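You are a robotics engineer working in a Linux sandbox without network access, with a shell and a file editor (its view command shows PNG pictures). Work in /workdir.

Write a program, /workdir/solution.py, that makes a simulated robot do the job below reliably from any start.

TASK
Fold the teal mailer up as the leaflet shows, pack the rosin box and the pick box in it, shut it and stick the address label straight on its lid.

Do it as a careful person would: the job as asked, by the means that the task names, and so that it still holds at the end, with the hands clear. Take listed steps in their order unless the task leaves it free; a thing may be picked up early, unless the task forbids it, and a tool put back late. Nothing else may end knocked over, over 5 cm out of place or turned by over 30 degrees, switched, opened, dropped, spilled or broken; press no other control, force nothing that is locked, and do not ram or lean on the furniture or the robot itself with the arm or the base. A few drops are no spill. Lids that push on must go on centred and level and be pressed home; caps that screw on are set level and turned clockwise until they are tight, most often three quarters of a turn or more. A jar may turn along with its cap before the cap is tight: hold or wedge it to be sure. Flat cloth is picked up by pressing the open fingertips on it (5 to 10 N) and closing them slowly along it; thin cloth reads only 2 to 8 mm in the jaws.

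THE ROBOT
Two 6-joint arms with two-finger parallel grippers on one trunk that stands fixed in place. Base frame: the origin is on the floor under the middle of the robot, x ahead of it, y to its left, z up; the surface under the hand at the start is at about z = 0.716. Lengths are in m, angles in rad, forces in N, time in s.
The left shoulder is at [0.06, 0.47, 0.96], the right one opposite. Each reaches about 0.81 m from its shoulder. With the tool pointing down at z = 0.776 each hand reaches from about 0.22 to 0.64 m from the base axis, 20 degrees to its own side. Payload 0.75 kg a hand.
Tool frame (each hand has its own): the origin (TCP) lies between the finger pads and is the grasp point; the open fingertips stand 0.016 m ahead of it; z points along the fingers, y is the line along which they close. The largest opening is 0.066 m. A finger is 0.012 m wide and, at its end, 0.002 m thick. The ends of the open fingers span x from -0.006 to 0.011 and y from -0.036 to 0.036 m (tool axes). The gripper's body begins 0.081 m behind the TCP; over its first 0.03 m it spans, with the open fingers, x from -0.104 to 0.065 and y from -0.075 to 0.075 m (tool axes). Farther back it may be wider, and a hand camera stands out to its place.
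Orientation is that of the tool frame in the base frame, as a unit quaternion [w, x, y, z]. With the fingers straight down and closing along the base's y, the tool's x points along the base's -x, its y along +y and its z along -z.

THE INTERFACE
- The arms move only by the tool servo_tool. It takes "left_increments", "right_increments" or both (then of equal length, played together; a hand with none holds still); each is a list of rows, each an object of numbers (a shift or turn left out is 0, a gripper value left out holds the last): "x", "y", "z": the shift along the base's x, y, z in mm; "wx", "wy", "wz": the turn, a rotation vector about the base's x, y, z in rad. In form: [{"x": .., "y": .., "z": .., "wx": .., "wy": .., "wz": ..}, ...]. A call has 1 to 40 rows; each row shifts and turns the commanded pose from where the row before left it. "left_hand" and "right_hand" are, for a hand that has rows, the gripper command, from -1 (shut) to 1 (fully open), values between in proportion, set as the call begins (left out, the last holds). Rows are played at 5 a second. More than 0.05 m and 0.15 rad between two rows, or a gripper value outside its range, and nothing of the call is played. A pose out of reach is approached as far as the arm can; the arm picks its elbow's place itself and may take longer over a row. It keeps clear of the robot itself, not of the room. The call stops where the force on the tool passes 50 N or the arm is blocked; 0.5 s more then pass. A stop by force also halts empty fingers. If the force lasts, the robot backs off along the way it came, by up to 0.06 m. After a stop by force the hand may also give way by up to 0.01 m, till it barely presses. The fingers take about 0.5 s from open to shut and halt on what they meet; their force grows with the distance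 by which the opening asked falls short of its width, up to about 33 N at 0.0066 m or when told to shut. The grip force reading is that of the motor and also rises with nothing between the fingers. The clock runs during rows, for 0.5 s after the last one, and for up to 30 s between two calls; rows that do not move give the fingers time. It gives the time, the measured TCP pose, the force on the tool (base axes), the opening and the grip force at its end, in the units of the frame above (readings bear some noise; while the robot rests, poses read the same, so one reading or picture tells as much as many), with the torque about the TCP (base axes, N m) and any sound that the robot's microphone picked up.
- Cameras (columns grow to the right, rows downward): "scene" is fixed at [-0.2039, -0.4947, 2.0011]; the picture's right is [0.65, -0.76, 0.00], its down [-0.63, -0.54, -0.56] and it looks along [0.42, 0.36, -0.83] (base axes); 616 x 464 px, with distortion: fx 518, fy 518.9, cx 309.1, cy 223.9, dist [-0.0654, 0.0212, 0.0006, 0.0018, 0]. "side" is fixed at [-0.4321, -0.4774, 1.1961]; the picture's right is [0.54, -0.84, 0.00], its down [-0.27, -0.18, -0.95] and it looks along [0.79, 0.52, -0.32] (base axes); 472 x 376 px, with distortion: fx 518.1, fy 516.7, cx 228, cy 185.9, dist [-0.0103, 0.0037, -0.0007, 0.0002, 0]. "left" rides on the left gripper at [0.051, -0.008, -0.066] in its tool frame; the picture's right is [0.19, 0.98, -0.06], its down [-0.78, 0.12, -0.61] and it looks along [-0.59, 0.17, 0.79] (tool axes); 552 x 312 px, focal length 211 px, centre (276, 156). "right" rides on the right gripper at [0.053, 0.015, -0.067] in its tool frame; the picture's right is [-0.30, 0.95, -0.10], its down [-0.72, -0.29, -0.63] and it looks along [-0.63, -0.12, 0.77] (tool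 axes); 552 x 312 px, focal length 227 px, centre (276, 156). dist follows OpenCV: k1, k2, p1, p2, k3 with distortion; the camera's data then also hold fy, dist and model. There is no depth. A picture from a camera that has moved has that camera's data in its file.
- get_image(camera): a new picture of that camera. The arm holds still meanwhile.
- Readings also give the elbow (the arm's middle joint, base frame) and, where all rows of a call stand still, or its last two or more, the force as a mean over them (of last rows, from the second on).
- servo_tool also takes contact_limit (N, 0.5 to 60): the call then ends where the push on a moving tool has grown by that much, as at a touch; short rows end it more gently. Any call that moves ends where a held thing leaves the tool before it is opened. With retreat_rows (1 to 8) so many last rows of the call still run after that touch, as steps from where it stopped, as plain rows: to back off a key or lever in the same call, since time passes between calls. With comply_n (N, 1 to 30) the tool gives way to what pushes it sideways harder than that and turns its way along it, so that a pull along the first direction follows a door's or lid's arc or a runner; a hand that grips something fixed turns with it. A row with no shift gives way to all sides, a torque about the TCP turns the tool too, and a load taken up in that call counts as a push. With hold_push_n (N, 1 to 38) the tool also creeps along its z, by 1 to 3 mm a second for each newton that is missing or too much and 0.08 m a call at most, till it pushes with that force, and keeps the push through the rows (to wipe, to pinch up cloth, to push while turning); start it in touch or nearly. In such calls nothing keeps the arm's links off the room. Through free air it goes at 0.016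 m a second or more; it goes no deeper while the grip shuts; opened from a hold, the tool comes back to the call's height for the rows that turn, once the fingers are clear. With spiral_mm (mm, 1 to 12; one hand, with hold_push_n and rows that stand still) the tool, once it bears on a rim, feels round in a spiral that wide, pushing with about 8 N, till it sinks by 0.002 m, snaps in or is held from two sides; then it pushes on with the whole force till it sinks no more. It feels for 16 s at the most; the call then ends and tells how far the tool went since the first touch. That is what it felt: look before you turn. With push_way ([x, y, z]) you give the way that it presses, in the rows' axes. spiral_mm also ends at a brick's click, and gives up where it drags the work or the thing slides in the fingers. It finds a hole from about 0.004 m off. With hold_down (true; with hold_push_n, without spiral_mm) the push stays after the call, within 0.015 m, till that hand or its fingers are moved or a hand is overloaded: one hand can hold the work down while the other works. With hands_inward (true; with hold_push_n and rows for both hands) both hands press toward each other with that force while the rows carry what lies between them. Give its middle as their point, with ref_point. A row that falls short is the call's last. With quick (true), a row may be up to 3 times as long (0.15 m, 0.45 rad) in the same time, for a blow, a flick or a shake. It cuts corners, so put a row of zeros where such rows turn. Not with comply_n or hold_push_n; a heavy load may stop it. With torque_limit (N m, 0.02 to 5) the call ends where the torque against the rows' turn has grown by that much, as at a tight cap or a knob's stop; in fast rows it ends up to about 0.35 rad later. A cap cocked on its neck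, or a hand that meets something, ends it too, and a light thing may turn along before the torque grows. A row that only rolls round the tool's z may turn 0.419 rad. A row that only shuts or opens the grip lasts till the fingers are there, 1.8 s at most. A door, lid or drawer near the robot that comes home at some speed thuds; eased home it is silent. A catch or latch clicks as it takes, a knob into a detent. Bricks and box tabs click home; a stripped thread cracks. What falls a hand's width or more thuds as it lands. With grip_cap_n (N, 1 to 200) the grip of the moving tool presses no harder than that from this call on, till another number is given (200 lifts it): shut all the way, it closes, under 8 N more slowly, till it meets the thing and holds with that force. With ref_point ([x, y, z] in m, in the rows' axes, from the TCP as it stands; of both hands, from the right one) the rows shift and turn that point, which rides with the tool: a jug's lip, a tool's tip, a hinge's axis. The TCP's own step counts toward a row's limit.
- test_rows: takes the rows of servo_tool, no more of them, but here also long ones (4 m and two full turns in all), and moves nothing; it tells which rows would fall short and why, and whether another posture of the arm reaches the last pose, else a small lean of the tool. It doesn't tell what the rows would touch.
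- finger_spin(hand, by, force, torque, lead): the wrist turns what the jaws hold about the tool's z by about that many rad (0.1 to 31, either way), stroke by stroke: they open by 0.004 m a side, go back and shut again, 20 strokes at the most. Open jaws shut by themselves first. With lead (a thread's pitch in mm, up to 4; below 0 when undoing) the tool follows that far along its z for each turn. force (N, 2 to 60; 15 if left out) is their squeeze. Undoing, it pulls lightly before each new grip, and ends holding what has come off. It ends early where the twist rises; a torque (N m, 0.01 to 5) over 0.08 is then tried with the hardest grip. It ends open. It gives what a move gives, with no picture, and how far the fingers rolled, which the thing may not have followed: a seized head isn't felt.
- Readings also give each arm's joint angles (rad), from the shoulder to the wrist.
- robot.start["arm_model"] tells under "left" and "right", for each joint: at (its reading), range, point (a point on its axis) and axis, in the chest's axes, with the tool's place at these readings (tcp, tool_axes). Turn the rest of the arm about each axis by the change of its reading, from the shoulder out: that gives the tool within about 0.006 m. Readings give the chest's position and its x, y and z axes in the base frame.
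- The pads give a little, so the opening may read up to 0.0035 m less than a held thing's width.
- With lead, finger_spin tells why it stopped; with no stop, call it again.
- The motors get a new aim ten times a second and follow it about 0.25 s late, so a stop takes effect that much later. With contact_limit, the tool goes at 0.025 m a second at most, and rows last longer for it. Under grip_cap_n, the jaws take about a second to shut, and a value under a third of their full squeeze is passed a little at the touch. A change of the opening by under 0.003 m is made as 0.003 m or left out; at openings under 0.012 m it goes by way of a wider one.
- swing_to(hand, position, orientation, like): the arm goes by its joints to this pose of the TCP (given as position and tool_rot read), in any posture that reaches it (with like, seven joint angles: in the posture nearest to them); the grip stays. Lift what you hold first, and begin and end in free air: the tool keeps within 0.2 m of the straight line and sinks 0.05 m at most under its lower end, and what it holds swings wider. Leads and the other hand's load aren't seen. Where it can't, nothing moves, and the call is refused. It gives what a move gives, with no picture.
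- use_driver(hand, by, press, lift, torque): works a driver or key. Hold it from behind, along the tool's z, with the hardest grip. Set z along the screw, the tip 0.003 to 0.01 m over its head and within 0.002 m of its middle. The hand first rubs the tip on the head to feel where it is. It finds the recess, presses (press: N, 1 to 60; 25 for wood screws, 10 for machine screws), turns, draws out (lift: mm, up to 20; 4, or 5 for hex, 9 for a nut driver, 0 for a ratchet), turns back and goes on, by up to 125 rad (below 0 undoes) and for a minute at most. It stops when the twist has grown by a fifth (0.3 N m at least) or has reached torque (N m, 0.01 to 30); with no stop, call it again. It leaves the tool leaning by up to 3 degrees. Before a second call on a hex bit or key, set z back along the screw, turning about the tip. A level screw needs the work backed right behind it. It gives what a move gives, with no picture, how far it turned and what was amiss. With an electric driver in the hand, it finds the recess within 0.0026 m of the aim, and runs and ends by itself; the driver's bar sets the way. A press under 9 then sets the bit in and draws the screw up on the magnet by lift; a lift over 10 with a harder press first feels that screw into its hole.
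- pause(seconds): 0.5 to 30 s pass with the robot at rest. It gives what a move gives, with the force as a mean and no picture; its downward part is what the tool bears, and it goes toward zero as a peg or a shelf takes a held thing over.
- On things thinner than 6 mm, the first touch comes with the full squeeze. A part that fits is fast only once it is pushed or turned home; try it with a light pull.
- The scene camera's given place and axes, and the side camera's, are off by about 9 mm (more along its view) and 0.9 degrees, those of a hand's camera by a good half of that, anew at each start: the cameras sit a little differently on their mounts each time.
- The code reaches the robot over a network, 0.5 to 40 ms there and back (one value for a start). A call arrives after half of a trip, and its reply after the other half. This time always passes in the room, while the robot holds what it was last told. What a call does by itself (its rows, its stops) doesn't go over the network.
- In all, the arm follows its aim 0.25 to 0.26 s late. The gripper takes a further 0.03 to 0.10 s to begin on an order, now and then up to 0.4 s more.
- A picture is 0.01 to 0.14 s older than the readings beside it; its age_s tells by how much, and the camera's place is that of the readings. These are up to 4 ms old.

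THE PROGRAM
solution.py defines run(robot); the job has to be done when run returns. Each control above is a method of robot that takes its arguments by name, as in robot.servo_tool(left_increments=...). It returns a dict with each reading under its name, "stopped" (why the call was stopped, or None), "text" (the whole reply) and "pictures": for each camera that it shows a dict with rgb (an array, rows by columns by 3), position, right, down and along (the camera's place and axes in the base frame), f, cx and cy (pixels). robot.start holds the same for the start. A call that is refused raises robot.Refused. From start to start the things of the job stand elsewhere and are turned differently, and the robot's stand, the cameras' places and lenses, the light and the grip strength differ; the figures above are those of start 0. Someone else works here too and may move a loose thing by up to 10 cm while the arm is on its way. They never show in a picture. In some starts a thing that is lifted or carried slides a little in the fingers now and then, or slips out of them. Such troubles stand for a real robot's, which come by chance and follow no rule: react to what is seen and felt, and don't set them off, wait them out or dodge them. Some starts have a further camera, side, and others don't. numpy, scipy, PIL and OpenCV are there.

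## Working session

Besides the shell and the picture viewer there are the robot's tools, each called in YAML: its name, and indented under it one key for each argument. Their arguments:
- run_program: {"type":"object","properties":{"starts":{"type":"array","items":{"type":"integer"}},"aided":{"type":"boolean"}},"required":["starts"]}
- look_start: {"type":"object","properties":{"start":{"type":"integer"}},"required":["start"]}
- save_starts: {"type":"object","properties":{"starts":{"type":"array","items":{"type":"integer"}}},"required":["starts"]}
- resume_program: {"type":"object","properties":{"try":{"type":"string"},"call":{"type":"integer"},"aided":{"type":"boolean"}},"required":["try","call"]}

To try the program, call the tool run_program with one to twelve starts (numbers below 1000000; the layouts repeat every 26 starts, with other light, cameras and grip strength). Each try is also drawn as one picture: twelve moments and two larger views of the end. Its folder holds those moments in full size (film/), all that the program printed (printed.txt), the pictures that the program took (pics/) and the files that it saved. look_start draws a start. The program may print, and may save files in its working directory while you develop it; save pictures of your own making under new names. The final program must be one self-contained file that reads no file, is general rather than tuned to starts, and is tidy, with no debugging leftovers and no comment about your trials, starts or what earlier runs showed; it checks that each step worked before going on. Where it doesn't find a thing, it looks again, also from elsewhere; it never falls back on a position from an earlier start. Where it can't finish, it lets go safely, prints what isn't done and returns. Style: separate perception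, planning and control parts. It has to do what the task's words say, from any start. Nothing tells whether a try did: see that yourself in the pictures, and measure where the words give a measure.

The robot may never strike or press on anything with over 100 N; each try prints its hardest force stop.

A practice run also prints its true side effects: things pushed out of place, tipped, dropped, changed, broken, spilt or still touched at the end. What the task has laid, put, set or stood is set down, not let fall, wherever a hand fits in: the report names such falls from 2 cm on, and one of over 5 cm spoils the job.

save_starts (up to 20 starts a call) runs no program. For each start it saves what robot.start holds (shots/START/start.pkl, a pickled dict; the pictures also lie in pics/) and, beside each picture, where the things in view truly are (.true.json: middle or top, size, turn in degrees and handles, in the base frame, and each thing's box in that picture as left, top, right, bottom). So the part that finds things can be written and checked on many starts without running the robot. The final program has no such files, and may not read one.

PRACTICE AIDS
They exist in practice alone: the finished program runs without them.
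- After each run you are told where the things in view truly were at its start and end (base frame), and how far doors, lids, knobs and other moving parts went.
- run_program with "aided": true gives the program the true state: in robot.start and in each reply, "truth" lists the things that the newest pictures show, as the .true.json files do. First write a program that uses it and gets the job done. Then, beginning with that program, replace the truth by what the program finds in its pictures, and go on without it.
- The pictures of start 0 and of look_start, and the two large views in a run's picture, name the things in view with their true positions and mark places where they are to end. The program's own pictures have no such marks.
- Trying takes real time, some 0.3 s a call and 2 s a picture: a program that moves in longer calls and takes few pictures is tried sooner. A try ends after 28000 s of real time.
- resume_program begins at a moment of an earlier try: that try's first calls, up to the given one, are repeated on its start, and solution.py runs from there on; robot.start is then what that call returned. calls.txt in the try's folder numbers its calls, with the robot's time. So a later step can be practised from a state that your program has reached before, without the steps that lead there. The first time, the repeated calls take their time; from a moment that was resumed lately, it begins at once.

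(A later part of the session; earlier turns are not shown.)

```bash
cd /workdir && sed -n 1,330p src/c_perception.py
```

```text
# ======================================================================================
# Perception
# ======================================================================================

class View:
    """One picture with its lens."""

    def __init__(self, camera, data):
        self.camera = camera
        self.rgb = cv2.GaussianBlur(np.asarray(data["rgb"], np.float32), (0, 0), 0.7)
        self.focal = np.array([data["f"], data.get("fy", data["f"])], float)
        self.centre = np.array([data["cx"], data["cy"]], float)
        if "dist" in data:
            lens = np.array([[self.focal[0], 0, self.centre[0]], [0, self.focal[1], self.centre[1]], [0, 0, 1]])
            self.rgb = cv2.undistort(self.rgb, lens, np.asarray(data["dist"], float))
        u, _, vt = np.linalg.svd(np.c_[data["right"], data["down"], data["along"]])
        self.stated = Pose(data["position"], u @ vt)
        self.pose = self.stated
        self.size = np.array(self.rgb.shape[1::-1])

    def project(self, points):
        local = (points - self.pose.p) @ self.pose.R
        return self.centre + self.focal * local[..., :2] / np.maximum(local[..., 2:], 1e-3)

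    def rays(self, pixels):
        flat = (np.asarray(pixels, float) - self.centre) / self.focal
        return np.concatenate([flat, np.ones_like(flat[..., :1])], axis=-1) @ self.pose.R.T

    def on_level(self, pixels, height):
        rays = self.rays(pixels)
        return self.pose.p + rays * (height - self.pose.p[2]) / np.minimum(rays[..., 2:], -1e-3)

    def shows(self, points, margin=4):
        pixels = self.project(points)
        ahead = (points - self.pose.p) @ self.pose.R[:, 2] > 0.02
        return ahead & np.all((pixels > margin) & (pixels < self.size - 1 - margin), axis=-1)

    def across(self, points, tangents, outwards):
        """Pixels of edge points, the edges' outward normals there, and pixels per metre along these."""
        pixels = self.project(points)
        along = unit(self.project(points + 1e-4 * tangents) - pixels)
        normals = np.c_[along[:, 1], -along[:, 0]]
        normals *= np.where(np.sum((self.project(points + 1e-4 * outwards) - pixels) * normals, 1) < 0, -1, 1)[:, None]
        slopes = np.stack([np.sum((self.project(points + 1e-5 * e) - pixels) * normals, 1) / 1e-5
                           for e in (EX, EY, EZ)], axis=1)
        return pixels, normals, slopes

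    def silhouette(self, outlines):
        """A mask, at half the picture's size, of these convex outlines."""
        mask = np.zeros(self.rgb[::2, ::2].shape[:2], np.uint8)
        for corners in outlines:
            depth = (corners - self.pose.p) @ self.pose.R[:, 2] - 0.01
            if depth.min() < 0:
                after, beyond = np.roll(corners, -1, axis=0), np.roll(depth, -1)
                cuts = corners + (after - corners) * (depth / (depth - beyond + 1e-12))[:, None]
                corners = np.vstack([corners[depth > 0], cuts[depth * beyond < 0]])
            if len(corners):
                cv2.fillConvexPoly(mask, cv2.convexHull((8 * self.project(corners)).astype(np.int32)), 1, shift=4)
        return mask

    @staticmethod
    def sample(image, pixels):
        return map_coordinates(image, [pixels[..., 1], pixels[..., 0]], order=1, mode="nearest")

    @cached_property
    def brightness(self):
        return self.rgb.max(axis=2)

    @cached_property
    def teal_excess(self):
        return self.rgb @ np.float32([-1, 0.65, 0.35])

    @cached_property
    def tealness(self):
        return self.teal_excess / (self.teal_excess + 2 * self.rgb[..., 0] + 30)

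    @cached_property
    def teal_votes(self):
        """1 where the card shows, -1 where the table or the like does, 0 where the dark robot may hide either."""
        return (self.tealness > 0.12).astype(np.float32) - ((self.tealness < -0.03) & (self.brightness > 80))

    @cached_property
    def chroma(self):
        return -np.diff(np.log(self.rgb + 4), axis=2)


def find_steps(view, pixels, normals, reach, signal, inside, outside):
    """Along each normal, the offset at which the signal drops from an inside to an outside pixel."""
    offsets = np.arange(-np.ceil(reach.max()) - 3, np.ceil(reach.max()) + 3.1, 0.5)
    lines = pixels[:, None] + offsets[None, :, None] * normals[:, None]
    drop = -gaussian_filter1d(view.sample(signal, lines), 1.5, axis=1, order=1)
    fits = np.roll(view.sample(inside.astype(np.float32), lines) > 0.5, 6, axis=1)
    fits &= np.roll(view.sample(outside.astype(np.float32), lines) > 0.5, -6, axis=1)
    fits &= (np.abs(offsets) <= reach[:, None]) & np.all((lines > 2) & (lines < view.size - 3), axis=2)
    fits &= (drop >= np.roll(drop, 1, axis=1)) & (drop >= np.roll(drop, -1, axis=1)) & (drop > 0.5)
    best = (drop * fits * np.exp(-(offsets / reach[:, None]) ** 2)).argmax(axis=1).clip(1, len(offsets) - 2)
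    rows = np.arange(len(pixels))
    before, peak, after = drop[rows, best - 1], drop[rows, best], drop[rows, best + 1]
    refined = offsets[best] + 0.25 * np.clip((before - after) / (before - 2 * peak + after - 1e-9), -2, 2)
    return refined, fits[rows, best]


def panel_edges(spacing=4 * MM):
    """Samples of the panels' edges: panel index, point, tangent and outward direction."""
    rows = []
    for index, panel in enumerate(PANELS.values()):
        for a, b in zip(panel.outline, np.roll(panel.outline, -1, axis=0)):
            length, tangent = np.linalg.norm(b - a), unit(b - a)
            rows += [(index, a + along * tangent, tangent, cross(tangent, EZ))
                     for along in np.arange(2.5 * MM, length - 2 * MM, spacing)]
    return tuple(np.array(column) for column in zip(*rows))


EDGES = panel_edges()


def card_points(creases):
    poses = panel_poses(Pose(), creases)
    return np.vstack([poses[name](EDGES[1][EDGES[0] == index]) for index, name in enumerate(PANELS)])


def card_hits(poses, origin, targets):
    """For rays from origin through the targets: how far (target = 1) each meets card, else infinity."""
    nearest = np.full(len(targets), np.inf)
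    for name, panel in PANELS.items():
        to_flat = poses[name].inverse()
        start = to_flat(origin)
        rays = to_flat(targets) - start
        reach = -start[2] / np.where(np.abs(rays[:, 2]) < 1e-9, 1e-9, rays[:, 2])
        hits = start[:2] + reach[:, None] * rays[:, :2]
        corners = panel.outline[:, :2]
        sides = np.roll(corners, -1, axis=0) - corners
        relative = hits[:, None] - corners
        inside = np.all(sides[:, 0] * relative[..., 1] - sides[:, 1] * relative[..., 0] >= 0, axis=1)
        nearest = np.where(inside & (reach > 0), np.minimum(nearest, reach), nearest)
    return nearest


class World:
    """A Kalman filter over the arms' and cameras' errors and the mailer's pose and creases.

    Its frame is near the base frame, with the table level.
    """

    DRIFT = np.array([2, 2, 3, 4, 4, 4]) * 1e-3

    def __init__(self, start):
        self.fixed = sorted(set(start["pictures"]) - set(HANDS))
        self.arms = {hand: Kinematics(start, hand) for hand in HANDS}
        self.joints = {hand: self.arms[hand].read(start) for hand in HANDS}
        self.travel = {hand: np.zeros(6) for hand in HANDS}
        self.opening = {hand: start[hand + "_width"] for hand in HANDS}
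        self.mounts = {hand: self.arms[hand].forward(self.joints[hand]).inverse()
                       * View(hand, start["pictures"][hand]).stated for hand in HANDS}
        spreads = {"mailer": [0.1, 0.1, 8 * MM, 1e-4, 1e-4, 1.0], "creases": [1e-3] * len(CREASES)}
        for camera in ("scene", "side"):
            spreads[camera] = [7 * MM] * 3 + [0.01] * 3
        for hand in HANDS:
            spreads[hand, "offset"] = [0.015, 0.02, 0.02, 0.03, 0.03, 0.03]
            spreads[hand, "drift"] = self.DRIFT
            spreads[hand, "backlash"] = [0.002] * 6
            spreads[hand, "flex"] = [1e-6, 1e-3, 3e-3, 0.015, 0.015, 0.03]
            spreads[hand, "base"] = [4 * MM] * 3 + [0.008] * 3
            spreads[hand, "mount"] = [4.5 * MM] * 3 + [0.006] * 3
        ends = np.cumsum([len(spread) for spread in spreads.values()])
        self.at = {key: np.arange(end - len(spreads[key]), end) for key, end in zip(spreads, ends)}
        self.at.update({name: self.at["creases"][[i]] for i, name in enumerate(CREASES)})
        self.state = np.zeros(ends[-1])
        self.cov = np.diag(np.concatenate(list(spreads.values())) ** 2)
        self.state[self.at["mailer"][2]] = 0.72
        for hand in HANDS:
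            self.state[self.at[hand, "backlash"]] = 0.0015

    def __getitem__(self, key):
        return self.state[self.at[key]]

    # ---- what the state says -----------------------------------------------------------

    @property
    def mailer(self):
        x = self["mailer"]
        return Pose(x[:3], rotation([x[3], x[4], 0]) @ rotation(EZ * x[5]))

    @property
    def table(self):
        return self["mailer"][2] - CARD / 2

    @property
    def creases(self):
        return dict(zip(CREASES, self["creases"]))

    def base(self, hand):
        error = self[hand, "base"]
        return Pose.about(self.arms[hand].points[0], error[3:], 1).shifted(error[:3])

    def joint_error(self, hand, q, travel):
        """True less read joint angles; travel is -1..1 by the way that each joint last went."""
        return (self[hand, "offset"] + self[hand, "drift"] - self[hand, "backlash"] * travel
                + self[hand, "flex"] * self.arms[hand].gravity(q))

    def true_joints(self, hand):
        return self.joints[hand] + self.joint_error(hand, self.joints[hand], self.travel[hand])

    def tool(self, hand):
        return self.base(hand) * self.arms[hand].forward(self.true_joints(hand))

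    def tip(self, hand):
        return self.tool(hand) * TIP

    def mount(self, hand):
        return self.mounts[hand].nudged(self[hand, "mount"])

    def place(self, view):
        """Give the view its best pose; returns how that pose moves with the state."""
        camera = view.camera
        motion = np.zeros((6, len(self.state)))
        if camera not in HANDS:
            view.pose = view.stated.nudged(self[camera])
            motion[:, self.at[camera]] = np.eye(6)
            return motion
        arm, tool = self.arms[camera], self.tool(camera)
        view.pose = tool * self.mount(camera)
        J = arm.jacobian(self.true_joints(camera), view.pose.p)
        by_base = np.eye(6)
        by_base[:3, 3:] = cross(np.eye(3), view.pose.p - arm.points[0]).T
        for part, block in (("offset", J), ("drift", J), ("backlash", -J * self.travel[camera]),
                            ("flex", J * arm.gravity(self.joints[camera])), ("base", by_base),
                            ("mount", np.kron(np.eye(2), tool.R))):
            motion[:, self.at[camera, part]] = block
        return motion

    # ---- what changes it ---------------------------------------------------------------

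    def follow(self, reading):
        """Take in the readings after a move."""
        for hand in HANDS:
            q = self.arms[hand].read(reading)
            moved = q - self.joints[hand]
            self.joints[hand] = q
            self.opening[hand] = reading[hand + "_width"]
            self.travel[hand] = np.clip(self.travel[hand] + moved / 0.005, -1, 1)
            kept = np.exp(-np.linalg.norm(moved) / 1.0)
            index = self.at[hand, "drift"]
            self.state[index] *= kept
            self.cov[index] *= kept
            self.cov[:, index] *= kept
            self.cov[index, index] += (1 - kept ** 2) * self.DRIFT ** 2

    def assume(self, index, values, spreads):
        self.state[index] = values
        self.cov[index] = 0
        self.cov[:, index] = 0
        self.cov[index, index] = np.square(spreads)

    def assume_mailer(self, pose, shift, turn):
        self.assume(self.at["mailer"][[0, 1, 5]], [pose.p[0], pose.p[1], pose.yaw], [shift, shift, turn])

    def loosen_mailer(self, shift, turn):
        index = self.at["mailer"][[0, 1, 5]]
        self.cov[index, index] += np.square([shift, shift, turn])

    def assume_creases(self, degrees, spread_degrees):
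        for name, angle in degrees.items():
            self.assume(self.at[name], angle * DEG, spread_degrees * DEG)

    def _fit(self, measure, rounds=(1, 0.7, 0.5, 0.3, 0.15, 0.07, 0, 0)):
        """Iterated robust update. measure(reach_of) gives residuals in pixels, their slopes by the
        state and the number of edge points looked for. Returns how many fit, and their share."""
        prior, information = self.state.copy(), np.linalg.inv(self.cov)
        for share in rounds:
            def reach_of(slopes):
                spread = np.sqrt(np.sum((slopes @ self.cov) * slopes, axis=1))
                return np.maximum(share * np.minimum(2.5 * spread, 45), 3.0)

            residuals, slopes, sought = measure(reach_of)
            if len(residuals) < 10:
                self.state = prior
                return 0, 0.0
            scale, step = reach_of(slopes) / 4, np.zeros_like(prior)
            for widen in (4, 2, 1, 1):
                weights = 1 / (1 + ((residuals - slopes @ step) / (widen * scale)) ** 2) / (1 + scale) ** 2
                total = information + (slopes.T * weights) @ slopes
                step = np.linalg.solve(total, (slopes.T * weights) @ residuals + information @ (prior - self.state))
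            self.state = self.state + step
        self.cov = np.linalg.inv(total)
        self.cov = (self.cov + self.cov.T) / 2
        good = int(np.sum(np.abs(residuals - slopes @ step) < 1.2))
        return good, good / sought

    def _update(self, measure, least_share):
        before = self.state.copy(), self.cov.copy()
        good, share = self._fit(measure)
        if share < least_share:
            self.state, self.cov = before
        return good, share

    def see_fingers(self, view):
        """Fit a hand camera's seat to the outline of that hand's open fingers."""
        hand = view.camera
        points, tangents, outwards = finger_outline(self.opening[hand])
        brightness = view.brightness

        def measure(reach_of):
            view.pose = self.mount(hand)
            pixels, normals, by_point = view.across(points, tangents, outwards)
            slopes = np.zeros((len(points), len(self.state)))
            slopes[:, self.at[hand, "mount"]] = -np.c_[by_point, cross(points - view.pose.p, by_point)]
            offsets, found = find_steps(view, pixels, normals, reach_of(slopes), -brightness,
                                        brightness < 75, brightness > 80)
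            return offsets[found], slopes[found], len(points)

        return self._update(measure, 0.6)

    def search_mailer(self, views):
        """Move the mailer and its unsure creases to where its silhouette covers the teal best.

        Returns how much of that silhouette is teal where the robot does not hide it.
        """
        spreads = np.sqrt(np.diag(self.cov))
        unsure = [i for i in self.at["creases"] if spreads[i] > 5 * DEG]
        index = np.r_[self.at["mailer"][[0, 1, 5]], unsure].astype(int)
        scale, expected = np.r_[0.03, 0.03, 0.15, spreads[unsure]], self.state[index]
        votes = [view.teal_votes[::2, ::2] / (np.sum(view.teal_votes > 0) / 4 + 500) for view in views]
        for view in views:
            self.place(view)

        def covered(offsets):
            self.state[index] = expected + offsets * scale
            poses = panel_poses(self.mailer, self.creases)
            outlines = [poses[name](panel.outline) for name, panel in PANELS.items()]
```

```bash
cd /workdir && sed -n 330,570p src/c_perception.py
```

```text
            outlines = [poses[name](panel.outline) for name, panel in PANELS.items()]
            return np.concatenate([vote[view.silhouette(outlines) > 0] for view, vote in zip(views, votes)])

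        def worth(offsets):
            return covered(offsets).sum() - 0.004 * np.log1p(offsets ** 2).sum()

        shifts = np.linspace(-4, 4, 7)
        best = max((np.r_[x, y, np.zeros(len(index) - 2)] for x in shifts for y in shifts), key=worth)
        for steps in ((0.5, 1, 2, 3, 4), (0.5, 1, 2), (0.25, 0.5, 1, 2, 3), (0.15, 0.4), (0.08, 0.25), (0.05, 0.15)):
            for way in np.eye(len(index)):
                best = max((best + step * way for step in np.r_[0, steps, np.negative(steps)]), key=worth)
        inside = covered(best)
        self.assume(index, self.state[index], np.r_[7 * MM, 7 * MM, 0.04, np.full(len(unsure), 4.9 * DEG)])
        return inside[inside > 0].sum() / (np.abs(inside).sum() + 1e-9)

    def see_mailer(self, view, least_share=0.3):
        """Fit everything to the mailer's outline against what lies behind it."""
        owners, flat_points, flat_tangents, flat_outwards = EDGES
        signal, tealness = view.teal_excess, view.tealness
        inside, outside = tealness > 0.1, (tealness < 0) & (view.brightness > 70)

        def measure(reach_of):
            camera_motion = self.place(view)
            poses = panel_poses(self.mailer, self.creases)
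            turns = np.array([poses[name].R for name in PANELS])[owners]
            points = np.einsum("nij,nj->ni", turns, flat_points) + np.array([poses[name].p for name in PANELS])[owners]
            tangents, outwards = (np.einsum("nij,nj->ni", turns, v) for v in (flat_tangents, flat_outwards))
            sight = unit(view.pose.p - points)
            facing = np.sum(sight * turns[:, :, 2], axis=1)
            points = points + turns[:, :, 2] * (np.sign(facing) * CARD / 2)[:, None]
            pixels, normals, by_point = view.across(points, tangents, outwards)
            keep = view.shows(points) & (np.abs(facing) > 0.15)
            for beyond in (5, 1.8 * MM * np.linalg.norm(by_point, axis=1, keepdims=True)):
                keep &= np.isinf(card_hits(poses, view.pose.p, view.pose.p + view.rays(pixels + beyond * normals)))
            keep &= view.sample(view.brightness, pixels) > 50
            if not keep.any():
                return [], [], 1
            points, by_point = points[keep], by_point[keep]
            slopes = -np.c_[by_point, cross(points - view.pose.p, by_point)] @ camera_motion
            slopes[:, self.at["mailer"]] = np.c_[by_point, cross(points - self.mailer.p, by_point)]
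            for index, name in enumerate(PANELS):
                mine = owners[keep] == index
                while name != "floor" and mine.any():
                    panel = PANELS[name]
                    swing = cross(poses[name].R @ panel.axis, points[mine] - poses[name](panel.pivot))
                    slopes[mine, self.at[name][0]] = np.sum(swing * by_point[mine], axis=1)
                    name = panel.parent
            offsets, found = find_steps(view, pixels[keep], normals[keep], reach_of(slopes), signal, inside, outside)
            view.matches = pixels[keep], normals[keep], offsets, found, owners[keep]
            return offsets[found], slopes[found], len(points)

        result = self._update(measure, least_share)
        self.place(view)
        return result


class Chart:
    """A grid of cells in the x-y plane of a pose, onto which pictures are laid."""

    def __init__(self, pose, reach, cell):
        self.cell = cell
        self.xs, self.ys = (np.arange(-round(r / cell), round(r / cell) + 1) * cell for r in reach)
        self.points = pose(np.stack(np.meshgrid(self.xs, self.ys, 0), axis=-1)[:, :, 0])

    @staticmethod
    def level(height):
        return Chart(Pose([0.45, 0, height]), (0.5, 0.76), 4 * MM)

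    def lay(self, view, image):
        return view.sample(image.astype(np.float32), view.project(self.points)) * view.shows(self.points)

    def match(self, layers, yaws):
        """The best score and pose of a pattern; each layer pairs evidence with weighted outlines."""
        half = int(max(np.abs(outline).max() for _, parts in layers for outline, _ in parts) * 1.42 / self.cell)
        best = (-np.inf, None)
        for yaw in yaws:
            scores = 1
            for evidence, parts in layers:
                shape = np.zeros((2 * half + 1,) * 2, np.float32)
                for outline, weight in parts:
                    corners = (outline @ rotation(EZ * yaw).T)[:, :2] / self.cell + half
                    cv2.fillConvexPoly(shape, np.round(corners * 16).astype(np.int32), weight, shift=4)
                fits = cv2.filter2D(evidence.astype(np.float32), -1, shape / shape[shape > 0].sum(), borderType=cv2.BORDER_CONSTANT)
                scores *= np.maximum(fits, 0) ** (1 / len(layers))
            _, score, _, (column, line) = cv2.minMaxLoc(scores)
            if score > best[0]:
                best = score, Pose(self.points[line, column], rotation(EZ * yaw))
        return best


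def locate_blank(world, views):
    """A score and the rough pose of the flat blank: its shape matched to the teal seen on the table."""
    chart = Chart.level(world.table + CARD)
    evidence = sum(chart.lay(view, view.teal_votes) for view in views)
    return chart.match([(evidence, [(panel.outline, 1) for panel in PANELS.values()])], np.arange(-180, 180, 3) * DEG)


def fit_rectangle(views, guess, size, play, reach, turns):
    """The level rectangle near the guess whose sides show best in the pictures.

    Its size may differ by the share play. Gives its pose, its size and how plain its weakest side is.
    """
    best = (-np.inf,)
    for turn in turns:
        frame = guess.turned(turn)
        chart = Chart(frame, np.array(size[:2]) / 2 + reach, 1 * MM)
        edges = np.zeros((2, *chart.points.shape[:2]))
        for view in views:
            colours = np.array([chart.lay(view, channel) for channel in np.moveaxis(np.sqrt(view.rgb), 2, 0)])
            steps = np.linalg.norm(np.gradient(colours, axis=(2, 1)), axis=1) * view.shows(chart.points, 8)
            edges = edges + np.clip(steps - steps[::-1], 0, 1) ** 0.5 / len(views)
        found = []
        for axis, (places, others) in enumerate(((chart.xs, chart.ys), (chart.ys, chart.xs))):
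            profile = np.compress(np.abs(others) < 0.45 * size[1 - axis], edges[axis], axis).mean(axis=axis)
            pairs = np.sqrt(profile * profile[:, None]) * (np.abs((places - places[:, None]) / size[axis] - 1) <= play)
            pairs *= np.exp(-((places + places[:, None]) / 0.045) ** 2)
            sides = list(np.unravel_index(pairs.argmax(), pairs.shape))
            found.append((pairs.max(), places[sides].mean(), np.ptp(places[sides]), profile[sides].min()))
        scores, middle, sides, plain = np.array(found).T
        if scores.sum() > best[0]:
            best = scores.sum(), frame * Pose([*middle, 0]), sides, plain.min()
    return best[1:]


def trace_rectangle(views, guess, size, play):
    """fit_rectangle from coarse to fine."""
    guess, sides, _ = fit_rectangle(views, guess, size, play, 16 * MM, np.arange(-21, 22, 3) * DEG)
    return fit_rectangle(views, guess, sides, 0.06, 4 * MM, np.arange(-3, 3.1, 0.5) * DEG)


class Bench:
    """What lies on the table besides the mailer, told by how it differs from the table's colour."""

    def __init__(self, world, views):
        """The views show the flat blank; the table's colour in each camera is taken from around it."""
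        self.world = world
        self.things = {}    # poses of the middles of their footprints
        self.chart, self.bare = Chart.level(world.table), None
        ring = world.mailer(EDGES[1] + 20 * MM * EDGES[3])
        samples = {}
        for view in views:
            column, line = view.project(ring[view.shows(ring)]).astype(int).T
            samples.setdefault(view.camera, []).extend(view.chroma[line, column][view.teal_votes[line, column] < 0])
        self.wood = {camera: np.median(found, axis=0) for camera, found in samples.items() if len(found) > 20}

    def tint(self, view):
        """Each pixel's colour along the table's (1 = the same) and across it."""
        wood = self.wood[view.camera]
        return view.chroma @ wood / (wood @ wood), view.chroma @ [wood[1], -wood[0]] / (wood @ wood)

    def share(self, views, height, test):
        """For each cell at this height above the table: the share of the pictures in which it passes the test."""
        chart = Chart.level(self.world.table + height)
        passed, seen = 0, 0.5
        for view in views:
            if view.camera in self.wood:
                passes = test(view)
                passed, seen = passed + chart.lay(view, passes), seen + chart.lay(view, passes | (view.brightness > 75))
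        return passed / seen

    def is_bare(self, view):
        along, across = self.tint(view)
        return (np.abs(along - 1.15) < 0.55) & (np.abs(across) < 0.25) & (view.brightness > 60) | (view.teal_votes > 0)

    def is_white(self, view):
        return (self.tint(view)[0] < 0.6) & (view.rgb.min(axis=2) > 120) & (view.tealness < 0.08)

    def is_red(self, view):
        redder, yellower = np.moveaxis(view.chroma - self.wood[view.camera], 2, 0)
        return (redder > 0.25) & (redder > yellower + 0.3) & (view.brightness > 50)

    def is_yellow(self, view):
        redder, yellower = np.moveaxis(view.chroma - self.wood[view.camera], 2, 0)
        return (yellower - 1.5 * redder > 0.25) & (yellower > -0.1) & (view.brightness > 70) & (view.tealness < 0)

    def map_table(self, views):
        self.bare = np.clip(4 * (self.share(views, 0, self.is_bare) - 0.4), -1, 1)

    def note(self, name, found, least):
        score, pose = found
        if score > least:
            self.things[name] = pose
        return score > least

    def find_stand(self):
        rim = rectangle(STAND, 0.03) * [1, 0.7, 1] - [0, 0.3 * (STAND[1] / 2 + 0.03), 0]
        return self.note("stand", self.chart.match([(-self.bare, [(rim, -3), (rectangle(STAND), 1)])],
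                                                   np.arange(-130, -49, 2) * DEG), 0.7)

    def find_wall(self):
        bare = np.where(self.chart.points[..., 0] < 0.55, 1, self.bare)
        if "stand" in self.things:
            bare[np.all(np.abs(self.things["stand"].inverse()(self.chart.points)) < np.array(STAND) / 2 + 0.02, axis=2)] = 1
        strip = rectangle((0.7, 0.08))
        return self.note("wall", self.chart.match([(-bare, [(strip + 0.04 * EY, 1), (strip - 0.04 * EY, -1)])],
                                                  np.arange(-120, -59, 3) * DEG), 1.3)

    def find_feeder(self, views):
        white = self.share(views, FEEDER[2], self.is_white)
        return self.note("feeder", self.chart.match(
            [(-self.bare, [(rectangle(FEEDER, 0.025), -1), (rectangle(FEEDER), 1)]),
             (white, [(rectangle(FEEDER, 0.04), -0.15), (LABEL_ON_FEEDER(rectangle(LABEL)), 1)])],
            np.arange(-180, 180, 4) * DEG), 0.5)

    def find_box(self, name, views):
        """A box shows coloured ends with a white band between them."""
        size = BOXES[name]
        top, band = rectangle(size), rectangle(size) * [1, 0.38, 1]
        around = [(rectangle(size, 0.03), -0.2), (rectangle(size, 0.006), 0)]
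        colour = self.share(views, size[2], self.is_red if name == "rosin box" else self.is_yellow)
        return self.note(name, self.chart.match(
            [(colour, around + [(top, 1), (band, 0)]), (self.share(views, size[2], self.is_white), around + [(band, 1)])],
            np.arange(0, 180, 10) * DEG), 0.22)

    def trace_box(self, name, views):
        """Sharpen a box's pose from close views. Gives its width, or None if it is not there."""
        lift = BOXES[name][2] * EZ
        top, sides, plain = trace_rectangle(views, self.things[name].shifted(lift), BOXES[name], 0.13)
        return sides[0] if self.note(name, (plain, top.shifted(-lift)), 0.25) else None

    def trace_label(self, views):
        """Sharpen the feeder's pose, height included, from close views of the label on it."""
        guess = self.things["feeder"] * LABEL_ON_FEEDER
        fits = [trace_rectangle([view], guess, LABEL, 0.08) for view in views]
        weight = 0.05 * np.outer(EZ, EZ)
        pull = weight @ guess.p
        for view, (pose, _, _) in zip(views, fits):
            sight = unit(pose.p - view.pose.p)
            across = np.eye(3) - np.outer(sight, sight)
            weight, pull = weight + across, pull + across @ pose.p
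        label = Pose(np.linalg.solve(weight, pull), fits[0][0].toward(fits[-1][0], 0.5).R)
        return self.note("feeder", (min(plain for _, _, plain in fits), label * LABEL_ON_FEEDER.inverse()), 0.3)
```

```bash
cd /workdir && cat src/d_control.py src/e_planning.py
```

```text
# ======================================================================================
# Control
# ======================================================================================

class Trouble(Exception):
    """A step cannot be done or did not work."""


def row(twist):
    return dict(zip(("x", "y", "z", "wx", "wy", "wz"), np.r_[twist[:3] / MM, twist[3:]].tolist()))


class Servo:
    """Learns how far one soft arm rests from its command, so that commands can lead by that much.

    Its unknowns: the error of the command as booked here (6), and each joint's friction (6) and sag (6).
    """

    STIFFNESS = np.array([100, 265, 227, 78, 37, 10.0])

    def __init__(self, arm, q):
        self.arm = arm
        self.state = np.r_[np.zeros(6), 3, 19, 10, 5, 5, 6, 0, 3.7, 1.5, 16, 3, 0] * 1e-3
        self.cov = np.diag(np.square(np.r_[np.zeros(6), 2, 6, 4, 2, 2, 2, 0.1, 0.7, 1.5, 8, 8, 20] * 1e-3))
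        self.way = np.zeros(6)
        self.rebook(q)

    def rebook(self, q):
        """Guess the robot's own command anew, after it has set it by itself."""
        self.command = self.arm.forward(q + self.lead(q, 0))
        self.state[:6] = 0
        self.cov[:6] = 0
        self.cov[:, :6] = 0
        self.cov[:6, :6] = np.diag([0.012] * 3 + [0.04] * 3) ** 2

    @staticmethod
    def loaded(weight):
        """The friction of the two big joints grows with the weight that they bear."""
        return np.r_[1, 0.4 + 0.6 * abs(weight[1]) / 7, 0.6 + 0.4 * abs(weight[2]) / 3, 1, 1, 1]

    def lead(self, q, way):
        weight = self.arm.gravity(q)
        return self.state[6:12] * self.loaded(weight) * way - self.state[12:] * weight

    def learn(self, q, settled):
        """Update from where the arm came to rest in free air; settled marks joints that kept one way."""
        aim = self.arm.inverse(self.command, q)
        if aim is None:
            return
        weight = self.arm.gravity(q)
        to_joints = np.linalg.pinv(self.arm.jacobian(aim), 1e-3)
        slopes = np.c_[-to_joints[:, :3], -to_joints[:, 3:] @ self.command.R,
                       np.diag(self.way * self.loaded(weight)), -np.diag(weight)]
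        noise = np.where(settled, [0.002, 0.003, 0.004, 0.005, 0.005, 0.005], self.state[6:12] + 0.005)
        surprise = aim - q - slopes @ self.state
        self.cov += np.diag(np.square(np.r_[[0.1] * 3, [0.2] * 3, [0.15] * 6, 0, 0.03, 0.08, 0.5, 0.5, 1] * 1e-3))
        expected = slopes @ self.cov @ slopes.T
        noise = noise ** 2 * np.maximum(1, surprise ** 2 / (np.diag(expected) + noise ** 2) / 3)
        gain = self.cov @ slopes.T @ np.linalg.inv(expected + np.diag(noise))
        self.state += gain @ surprise
        self.cov -= gain @ slopes @ self.cov
        self.command = self.command.nudged(np.r_[self.state[:3], self.command.R @ self.state[3:6]])
        self.state[:6] = 0


class Arms:
    """Moves the fingertips along paths given in the world's frame."""

    def __init__(self, robot, world):
        self.robot, self.world = robot, world
        self.reading = robot.start
        self.servos = {hand: Servo(world.arms[hand], world.joints[hand]) for hand in HANDS}
        self.push = {hand: np.zeros(6) for hand in HANDS}
        self.heard = ""

    def look(self, camera):
        view = View(camera, self.robot.get_image(camera=camera)["pictures"][camera])
        self.world.place(view)
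        return view

    def _call(self, **arguments):
        self.reading = self.robot.servo_tool(**arguments)
        self.world.follow(self.reading)
        self.heard += self.reading["text"]
        return not self.reading["stopped"] and "out of reach" not in self.reading["text"]

    def _take_over(self, moving):
        """After a stop both commands are the measured poses: book that, and restore an idle hand's."""
        for hand, servo in self.servos.items():
            wanted = servo.command
            if hand in moving or self.reading["stopped"]:
                servo.rebook(self.world.joints[hand])
            if hand not in moving:
                idle, owed = hand, servo.command.twist_to(wanted)
        if len(moving) == 1 and self.reading["stopped"]:
            self.servos[idle].command = self.servos[idle].command.nudged(owed)
            self._call(**{idle + "_increments": [row(owed / 3)] * 3})

    def joint_path(self, hand, tips, seed=None):
        """True joint angles for each fingertip pose, or None if one is out of reach."""
        arm, to_base, from_tip = self.world.arms[hand], self.world.base(hand).inverse(), TIP.inverse()
        path = [self.world.true_joints(hand) if seed is None else seed]
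        for tip in tips:
            path.append(arm.inverse(to_base * tip * from_tip, path[-1]))
            if path[-1] is None:
                return None
        return np.array(path) if arm.slack(np.array(path[1:])) > -0.02 else None

    def swing(self, hand, goal):
        """Poses along the straight line to the goal, turned as the joints would turn them."""
        arm, base, start = self.world.arms[hand], self.world.base(hand), self.world.tip(hand)
        first = self.world.true_joints(hand)
        last = arm.posture(base.inverse() * goal * TIP.inverse(), first)
        if last is None:
            raise Trouble(f"the {hand} hand cannot reach where it has to go")
        return [Pose(start.p + share * (goal.p - start.p), base.R @ arm.forward(first + share * (last - first)).R)
                for share in (0.25, 0.5, 0.75, 1)]

    def _rows(self, hand, tips, pushes):
        """Rows that lead the soft joints so that the fingertips follow the poses and give the pushes."""
        world, servo, arm = self.world, self.servos[hand], self.world.arms[hand]
        path = self.joint_path(hand, tips)
        if path is None:
            raise Trouble(f"the {hand} hand cannot reach where it has to go")
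        rows, travel = [], world.travel[hand]
        for before, true, push in zip(path, path[1:], pushes):
            to_joints = (arm.jacobian(true, (arm.forward(true) * TIP).p) / servo.STIFFNESS).T
            load, more_load = to_joints @ push, to_joints @ (push - self.push[hand])
            servo.way = np.clip(servo.way + (true - before + more_load) / 0.0015, -1, 1)
            travel = np.clip(travel + (true - before) / 0.0015, -1, 1)
            q = true - world.joint_error(hand, true, travel)
            command = arm.forward(np.clip(q + servo.lead(q, servo.way) + load, *(arm.limits + [0.01, -0.01]).T))
            step = servo.command.twist_to(command)
            step /= max(1, np.linalg.norm(step[:3]) / 0.049, np.linalg.norm(step[3:]) / 0.148)
            servo.command, self.push[hand] = servo.command.nudged(step), push
            rows.append(row(step))
        last = np.diff(path[-6:], axis=0)
        return rows, np.all(last * servo.way > -1e-4, axis=0) & (np.abs(last.sum(axis=0)) > 0.006)

    def move(self, paths, speed=0.12, push=None, grip=None, free=False, carrying=False, **options):
        """Take each hand through its list of fingertip poses, the lists in step with each other.

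        push: the force and torque that a hand is to exert (one for the path, or one for each pose);
        grip: its opening; free: nothing is touched, so the servo may learn from the move;
        carrying: it matters if something slips from the fingers.
        """
        paths = {hand: [path] if isinstance(path, Pose) else list(path) for hand, path in paths.items()}
        count = max(map(len, paths.values()))
        corners, forces = {}, {}
        for hand, path in paths.items():
            corners[hand] = [self.world.tip(hand)] + path + path[-1:] * (count - len(path))
            wanted = np.broadcast_to((push or {}).get(hand, np.zeros(6)), (count, 6))
            forces[hand] = np.vstack([self.push[hand], wanted])
        tips, pushes = {hand: [] for hand in paths}, {hand: [] for hand in paths}
        for i in range(count):
            twists = {hand: corners[hand][i].twist_to(corners[hand][i + 1]) for hand in paths}
            steps = int(max(max(np.linalg.norm(t[:3]) / (0.2 * speed), np.linalg.norm(t[3:]) / 0.11)
                            for t in twists.values())) + 1
            shares = list(np.arange(1, steps + 1) / steps)
            if i == count - 1:
                shares[-1:] = [1 - 0.4 / steps, 1 - 0.1 / steps, 1]
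            for hand in paths:
                tips[hand] += [corners[hand][i].nudged(twists[hand] * s) for s in shares]
                pushes[hand] += [forces[hand][i] * (1 - s) + forces[hand][i + 1] * s for s in shares]
        options.update({hand + "_hand": float(np.clip(2 * width / FULL_OPENING - 1, -1, 1))
                        for hand, width in (grip or {}).items()})
        done, total = 0, len(next(iter(tips.values())))
        if any(self.joint_path(hand, tips[hand]) is None for hand in paths):
            raise Trouble("a hand cannot reach where it has to go")
        while done < total:
            plans = {hand: self._rows(hand, tips[hand][done:done + 40], pushes[hand][done:done + 40]) for hand in paths}
            if self._call(**{hand + "_increments": rows for hand, (rows, _) in plans.items()}, **options):
                done += 40
                continue
            slipped = re.search(r"stopped in row (\d+).*held thing left", self.reading["text"])
            self._take_over(paths)
            if carrying or not slipped:
                raise Trouble("a move was cut short")
            done, free = done + int(slipped[1]), False
        if free:
            for hand, (_, settled) in plans.items():
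                self.servos[hand].learn(self.world.joints[hand], settled)

    def reach(self, paths, within=1.5 * MM, **options):
        """A move through free air, corrected until the fingertips are where they should be."""
        self.move(paths, free=True, **options)
        goals = {hand: path[-1] for hand, path in paths.items()}
        for _ in range(3):
            off = {hand: [goal] for hand, goal in goals.items()
                   if np.linalg.norm(goal.p - self.world.tip(hand).p) > within}
            if off:
                self.move(off, speed=0.06, free=True)

    def grip(self, hand, width, **options):
        self._call(**{hand + "_increments": [{"x": 0.0}] * 3,
                      hand + "_hand": float(np.clip(2 * width / FULL_OPENING - 1, -1, 1))}, **options)
        return self.world.opening[hand]


# ======================================================================================
# Planning
# ======================================================================================

SIDE = {"left": -1, "right": 1}
OTHER = {"left": "right", "right": "left"}


class Place:
    """A fingertip pose in the mailer's frame, written for the right hand (mm, degrees).

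    The left hand takes the mirror image. Upright, the fingers close along y, with the camera
    outward; twist turns the camera toward the front; then the hand leans outward by out and
    toward the front by fore, and swings round toward the front by swing. The point lies aside of the fingers' middle along their closing
    line: +33 is the far finger's tip when fully open. There the hand presses down, inward and
    toward the front with so many newtons.
    """

    def __init__(self, x, y, z, out=0.0, fore=0.0, twist=0.0, aside=0.0, swing=0.0, press=0.0, inward=0.0, forward=0.0):
        self.values = dict(x=x, y=y, z=z, out=out, fore=fore, twist=twist, aside=aside, swing=swing,
                           press=press, inward=inward, forward=forward)

    def but(self, **changes):
        return Place(**{**self.values, **changes})

    def moved(self, **changes):
        return self.but(**{key: self.values[key] + change for key, change in changes.items()})

    def pose(self, hand):
        x, y, z, out, fore, twist, aside, swing, *_ = self.values.values()
        turn = rotation(-EZ * swing * DEG) @ rotation(EX * fore * DEG) @ rotation(EY * out * DEG) @ rotation(-EZ * twist * DEG)
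        mirror = np.array([SIDE[hand], 1, 1])
        camera, fingers = mirror * turn[:, 0], -mirror * turn[:, 2]
        return Pose(mirror * ([x, y, z] - aside * turn[:, 1]) * MM, np.c_[camera, cross(fingers, camera), fingers])

    def wrench(self, hand):
        """Force, and torque about the middle of the fingertips."""
        force = -np.array([SIDE[hand] * self.values["inward"], self.values["forward"], self.values["press"]])
        return np.array([force, cross(self.but(aside=0).pose(hand).p - self.pose(hand).p, force)])


def polar(radius, degrees):
    return radius * np.array([np.cos(degrees * DEG), np.sin(degrees * DEG)])




class Sweep:
    """The room that hands and card take up during some work, in the frame of the thing worked on."""

    def __init__(self, tracks, card=(), cell=12 * MM):
        """tracks: for each hand, its fingertip poses with the opening at each; card: further points."""
        self.tools, points = {}, [np.reshape(card, (-1, 3))]
        for hand, track in tracks.items():
            self.tools[hand] = [pose * TIP.inverse() for pose, _ in track]
            for (before, _), (pose, opening) in zip(track[:1] + track, track):
                twist, hull = pose.twist_to(before), hand_hull(opening)
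                steps = int(np.linalg.norm(twist[:3]) / 0.02 + np.linalg.norm(twist[3:]) / 0.2) + 1
                points += [pose.nudged(twist * step / steps)(hull) for step in range(steps)]
        points = np.vstack(points)
        points = points[points[:, 2].argsort()]
        self.points = points[np.unique(np.round(points[:, :2] / cell), axis=0, return_index=True)[1]]

    @staticmethod
    def of(hand, places, opening):
        return Sweep({hand: [(place.pose(hand), opening * MM) for place in places]}, cell=4 * MM)


class Obstacle:
    """An upright block on the table; its front may lean back."""

    def __init__(self, pose, size, slant=0.0):
        self.to_own, self.size, self.slant = pose.inverse(), size, slant

    def distance(self, points):
        x, y, z = np.moveaxis(self.to_own(points), -1, 0)
        width, depth, height = self.size
        front = z * np.sin(self.slant) - (y + depth / 2) * np.cos(self.slant)
        gaps = np.array([np.abs(x) - width / 2, np.maximum(y - depth / 2, front), z - height])
        return np.linalg.norm(np.maximum(gaps, 0), axis=0) + np.minimum(gaps.max(axis=0), 0)


class Room:
    """Judges where work can be done."""

    def __init__(self, world, things):
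        self.world = world
        shapes = {"stand": (STAND, STAND_SLANT), "feeder": (FEEDER,), **{name: (size,) for name, size in BOXES.items()}}
        self.obstacles = {name: Obstacle(pose, *shapes[name]) for name, pose in things.items() if name in shapes}
        self.obstacles["robot's deck"] = Obstacle(Pose(), (2 * 0.176, 1.3, 0.825))
        if "feeder" in things:
            self.obstacles["label"] = Obstacle(things["feeder"] * LABEL_ON_FEEDER, (*LABEL, 0))
        if "wall" in things:
            self.obstacles["wall"] = Obstacle(things["wall"] * Pose(EY / 2), (3, 1, 1))

    def margins(self, sweep, frames, without=()):
        """With the sweep in each of the frames: the room to spare to each obstacle and to each arm's limits."""
        origins, turns = np.array([frame.p for frame in frames])[:, None], np.array([frame.R for frame in frames])
        points = origins + sweep.points @ turns.transpose(0, 2, 1)
        margins = {name: obstacle.distance(points).min(axis=1) for name, obstacle in self.obstacles.items() if name not in without}
        for hand, tools in sweep.tools.items():
            positions = origins + np.array([tool.p for tool in tools]) @ turns.transpose(0, 2, 1)
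            margins[hand] = 0.1 * self.world.arms[hand].ease(positions, turns[:, None] @ [tool.R for tool in tools]).min(axis=1)
        return margins

    def margin(self, sweep, frames, without=()):
        return np.min(list(self.margins(sweep, frames, without).values()), axis=0)


def way_between(start, goal):
    return [start.toward(goal, share) for share in np.linspace(0, 1, 7)]


def plan_stations(room, sweeps):
    """Where the mailer should lie for each of the coming steps (None: where it is), and which hand does it.

    sweeps: for each step, its sweep for each hand that may do it. Tight places are weighed against more sliding.
    """
    here = room.world.mailer
    stations = [here] + [Pose([x, y, here.p[2]]).turned(yaw * DEG) for x in np.arange(0.31, 0.42, 0.015)
                         for y in np.arange(-0.12, 0.125, 0.02) for yaw in range(-114, -65, 8)]
    spots = np.array([np.r_[station.p[:2], 0.25 * station.yaw] for station in stations])
    sliding = 1 + 5 * np.linalg.norm(spots - spots[:, None], axis=2) - np.eye(len(stations))
    awkward = 8 * np.sum((spots - [0.375, 0, -np.pi / 8]) ** 2, axis=1)
    cost, choices = 0, []
    for options in sweeps[::-1]:
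        margins = np.array([room.margin(sweep, stations, BOXES) for sweep in options.values()])
        total = sliding + cost + awkward + (np.maximum(16 * MM - margins.max(axis=0), 0) / (9 * MM)) ** 2
        cost = total.min(axis=1)
        choices.insert(0, (total.argmin(axis=1), np.array(list(options))[margins.argmax(axis=0)]))
    plan, at = [], 0
    for best_next, best_hand in choices:
        plan.append((None if best_next[at] == at else stations[best_next[at]], str(best_hand[best_next[at]])))
        at = best_next[at]
    return plan


def plan_slide(room, goal):
    """The stations by which the mailer slides to the goal clear of the other things."""
    here, card = room.world.mailer, Sweep({}, card_points(room.world.creases))
    if room.margin(card, way_between(here, goal)[1:], BOXES).min() > 8 * MM:
        return [goal]

    def worth(via):
        frames = way_between(here, via)[1:] + way_between(via, goal)
        return min(room.margin(card, frames, BOXES).min(), 12 * MM) - 0.03 * np.linalg.norm(via.p - (here.p + goal.p) / 2)

    shifts = np.linspace(-0.06, 0.06, 5)
    return [max((Pose((here.p + goal.p) / 2 + [x, y, 0], here.toward(goal, share).R)
                 for x in shifts for y in shifts for share in (0.5, 0.1, 0.9)), key=worth), goal]


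def roomiest(room, options, opening, frames, without=()):
    """Of the options (hand, places), the first with room enough in all the frames, else the least tight."""
    return max(options, key=lambda option: min(room.margin(Sweep.of(*option, opening), frames, without).min(), 10 * MM))


BOX_GRIP = Place(0, 0, 7, fore=10, twist=-90)
BOX_LIFT = 32


def plan_box_grip(room, name, pose):
    """The room to spare, the hand and the way round in which a box is best taken."""
    frames = [pose.turned(turn * DEG) for turn in ((0, 180, 90, 270) if BOXES[name][0] == BOXES[name][1] else (0, 180))]
    options = []
    for hand in HANDS:
        margins = room.margin(Sweep.of(hand, [BOX_GRIP, BOX_GRIP.moved(z=120)], BOXES[name][0] / MM + 18), frames, [name])
        options += [(min(margin, 20 * MM), hand, frame) for margin, frame in zip(margins, frames)]
    return max(options, key=lambda option: option[0])


def work_area(world, plan, sweeps):
    """Points low over the table that the mailer or a hand will pass."""
    here, card, points = world.mailer, Sweep({}, card_points(world.creases)).points, []
    for (station, hand), options in zip(plan, sweeps):
        if station:
            points += [frame(card) for frame in way_between(here, station)]
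        here = station or here
        points.append(here(options[hand].points))
    points = np.vstack(points)
    return cKDTree(points[points[:, 2] < world.table + 35 * MM, :2])


def plan_parking(room, bench, busy, name, hand, start):
    """The nearest spot of bare table outside the work area to which the hand can carry a box."""
    bare = (bench.bare > 0) | (np.linalg.norm(bench.chart.points - start.p, axis=2) < 0.06)
    spots = bench.chart.points[::4, ::4][cv2.blur(bare.astype(np.float32), (25, 25))[::4, ::4] > 0.97]
    spots = spots[(busy.query(spots[:, :2])[0] > 0.085) & (np.linalg.norm(spots - start.p, axis=1) < 0.45)]
    frames = [Pose(spot, start.R).turned(turn * DEG) for spot in spots for turn in (0, -40, 40, -80, 80)]
    if not frames:
        return None
    margins = room.margin(Sweep.of(hand, [BOX_GRIP, BOX_GRIP.moved(z=120)], 66), frames, [name])
    margins = np.minimum(margins, room.margin(Sweep({}, rectangle(BOXES[name], 0.015)), frames, [name]))
    costs = [np.linalg.norm(start.twist_to(frame) * [1, 1, 1, 0, 0, 0.1]) for frame in frames] - 30 * np.minimum(margins, 20 * MM)

    def carrying_room(frame):
        track = [(each * BOX_GRIP.moved(z=BOX_LIFT).pose(hand), FULL_OPENING) for each in way_between(start, frame)[1:]]
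        return min(room.margin(Sweep({hand: track}), [Pose()], BOXES)[0], 8 * MM)

    return max((frames[index] for index in costs.argsort()[:40]), key=carrying_room)


def label_grips():
    """Ways to take the label's overhanging corner from the side, with their approaches; the easiest first."""
    for out, swing in ((72, 18), (64, 10), (60, 3), (55, -3)):
        for hand in HANDS[::-1]:
            grip = Place(18, -40 + 0.28 * swing, 0, out=out, twist=90, swing=swing)
            x, y = polar(1, -swing)
            yield hand, [grip.moved(x=45 * x, y=45 * y, z=45), grip.moved(x=28 * x, y=28 * y, z=3), grip]
```

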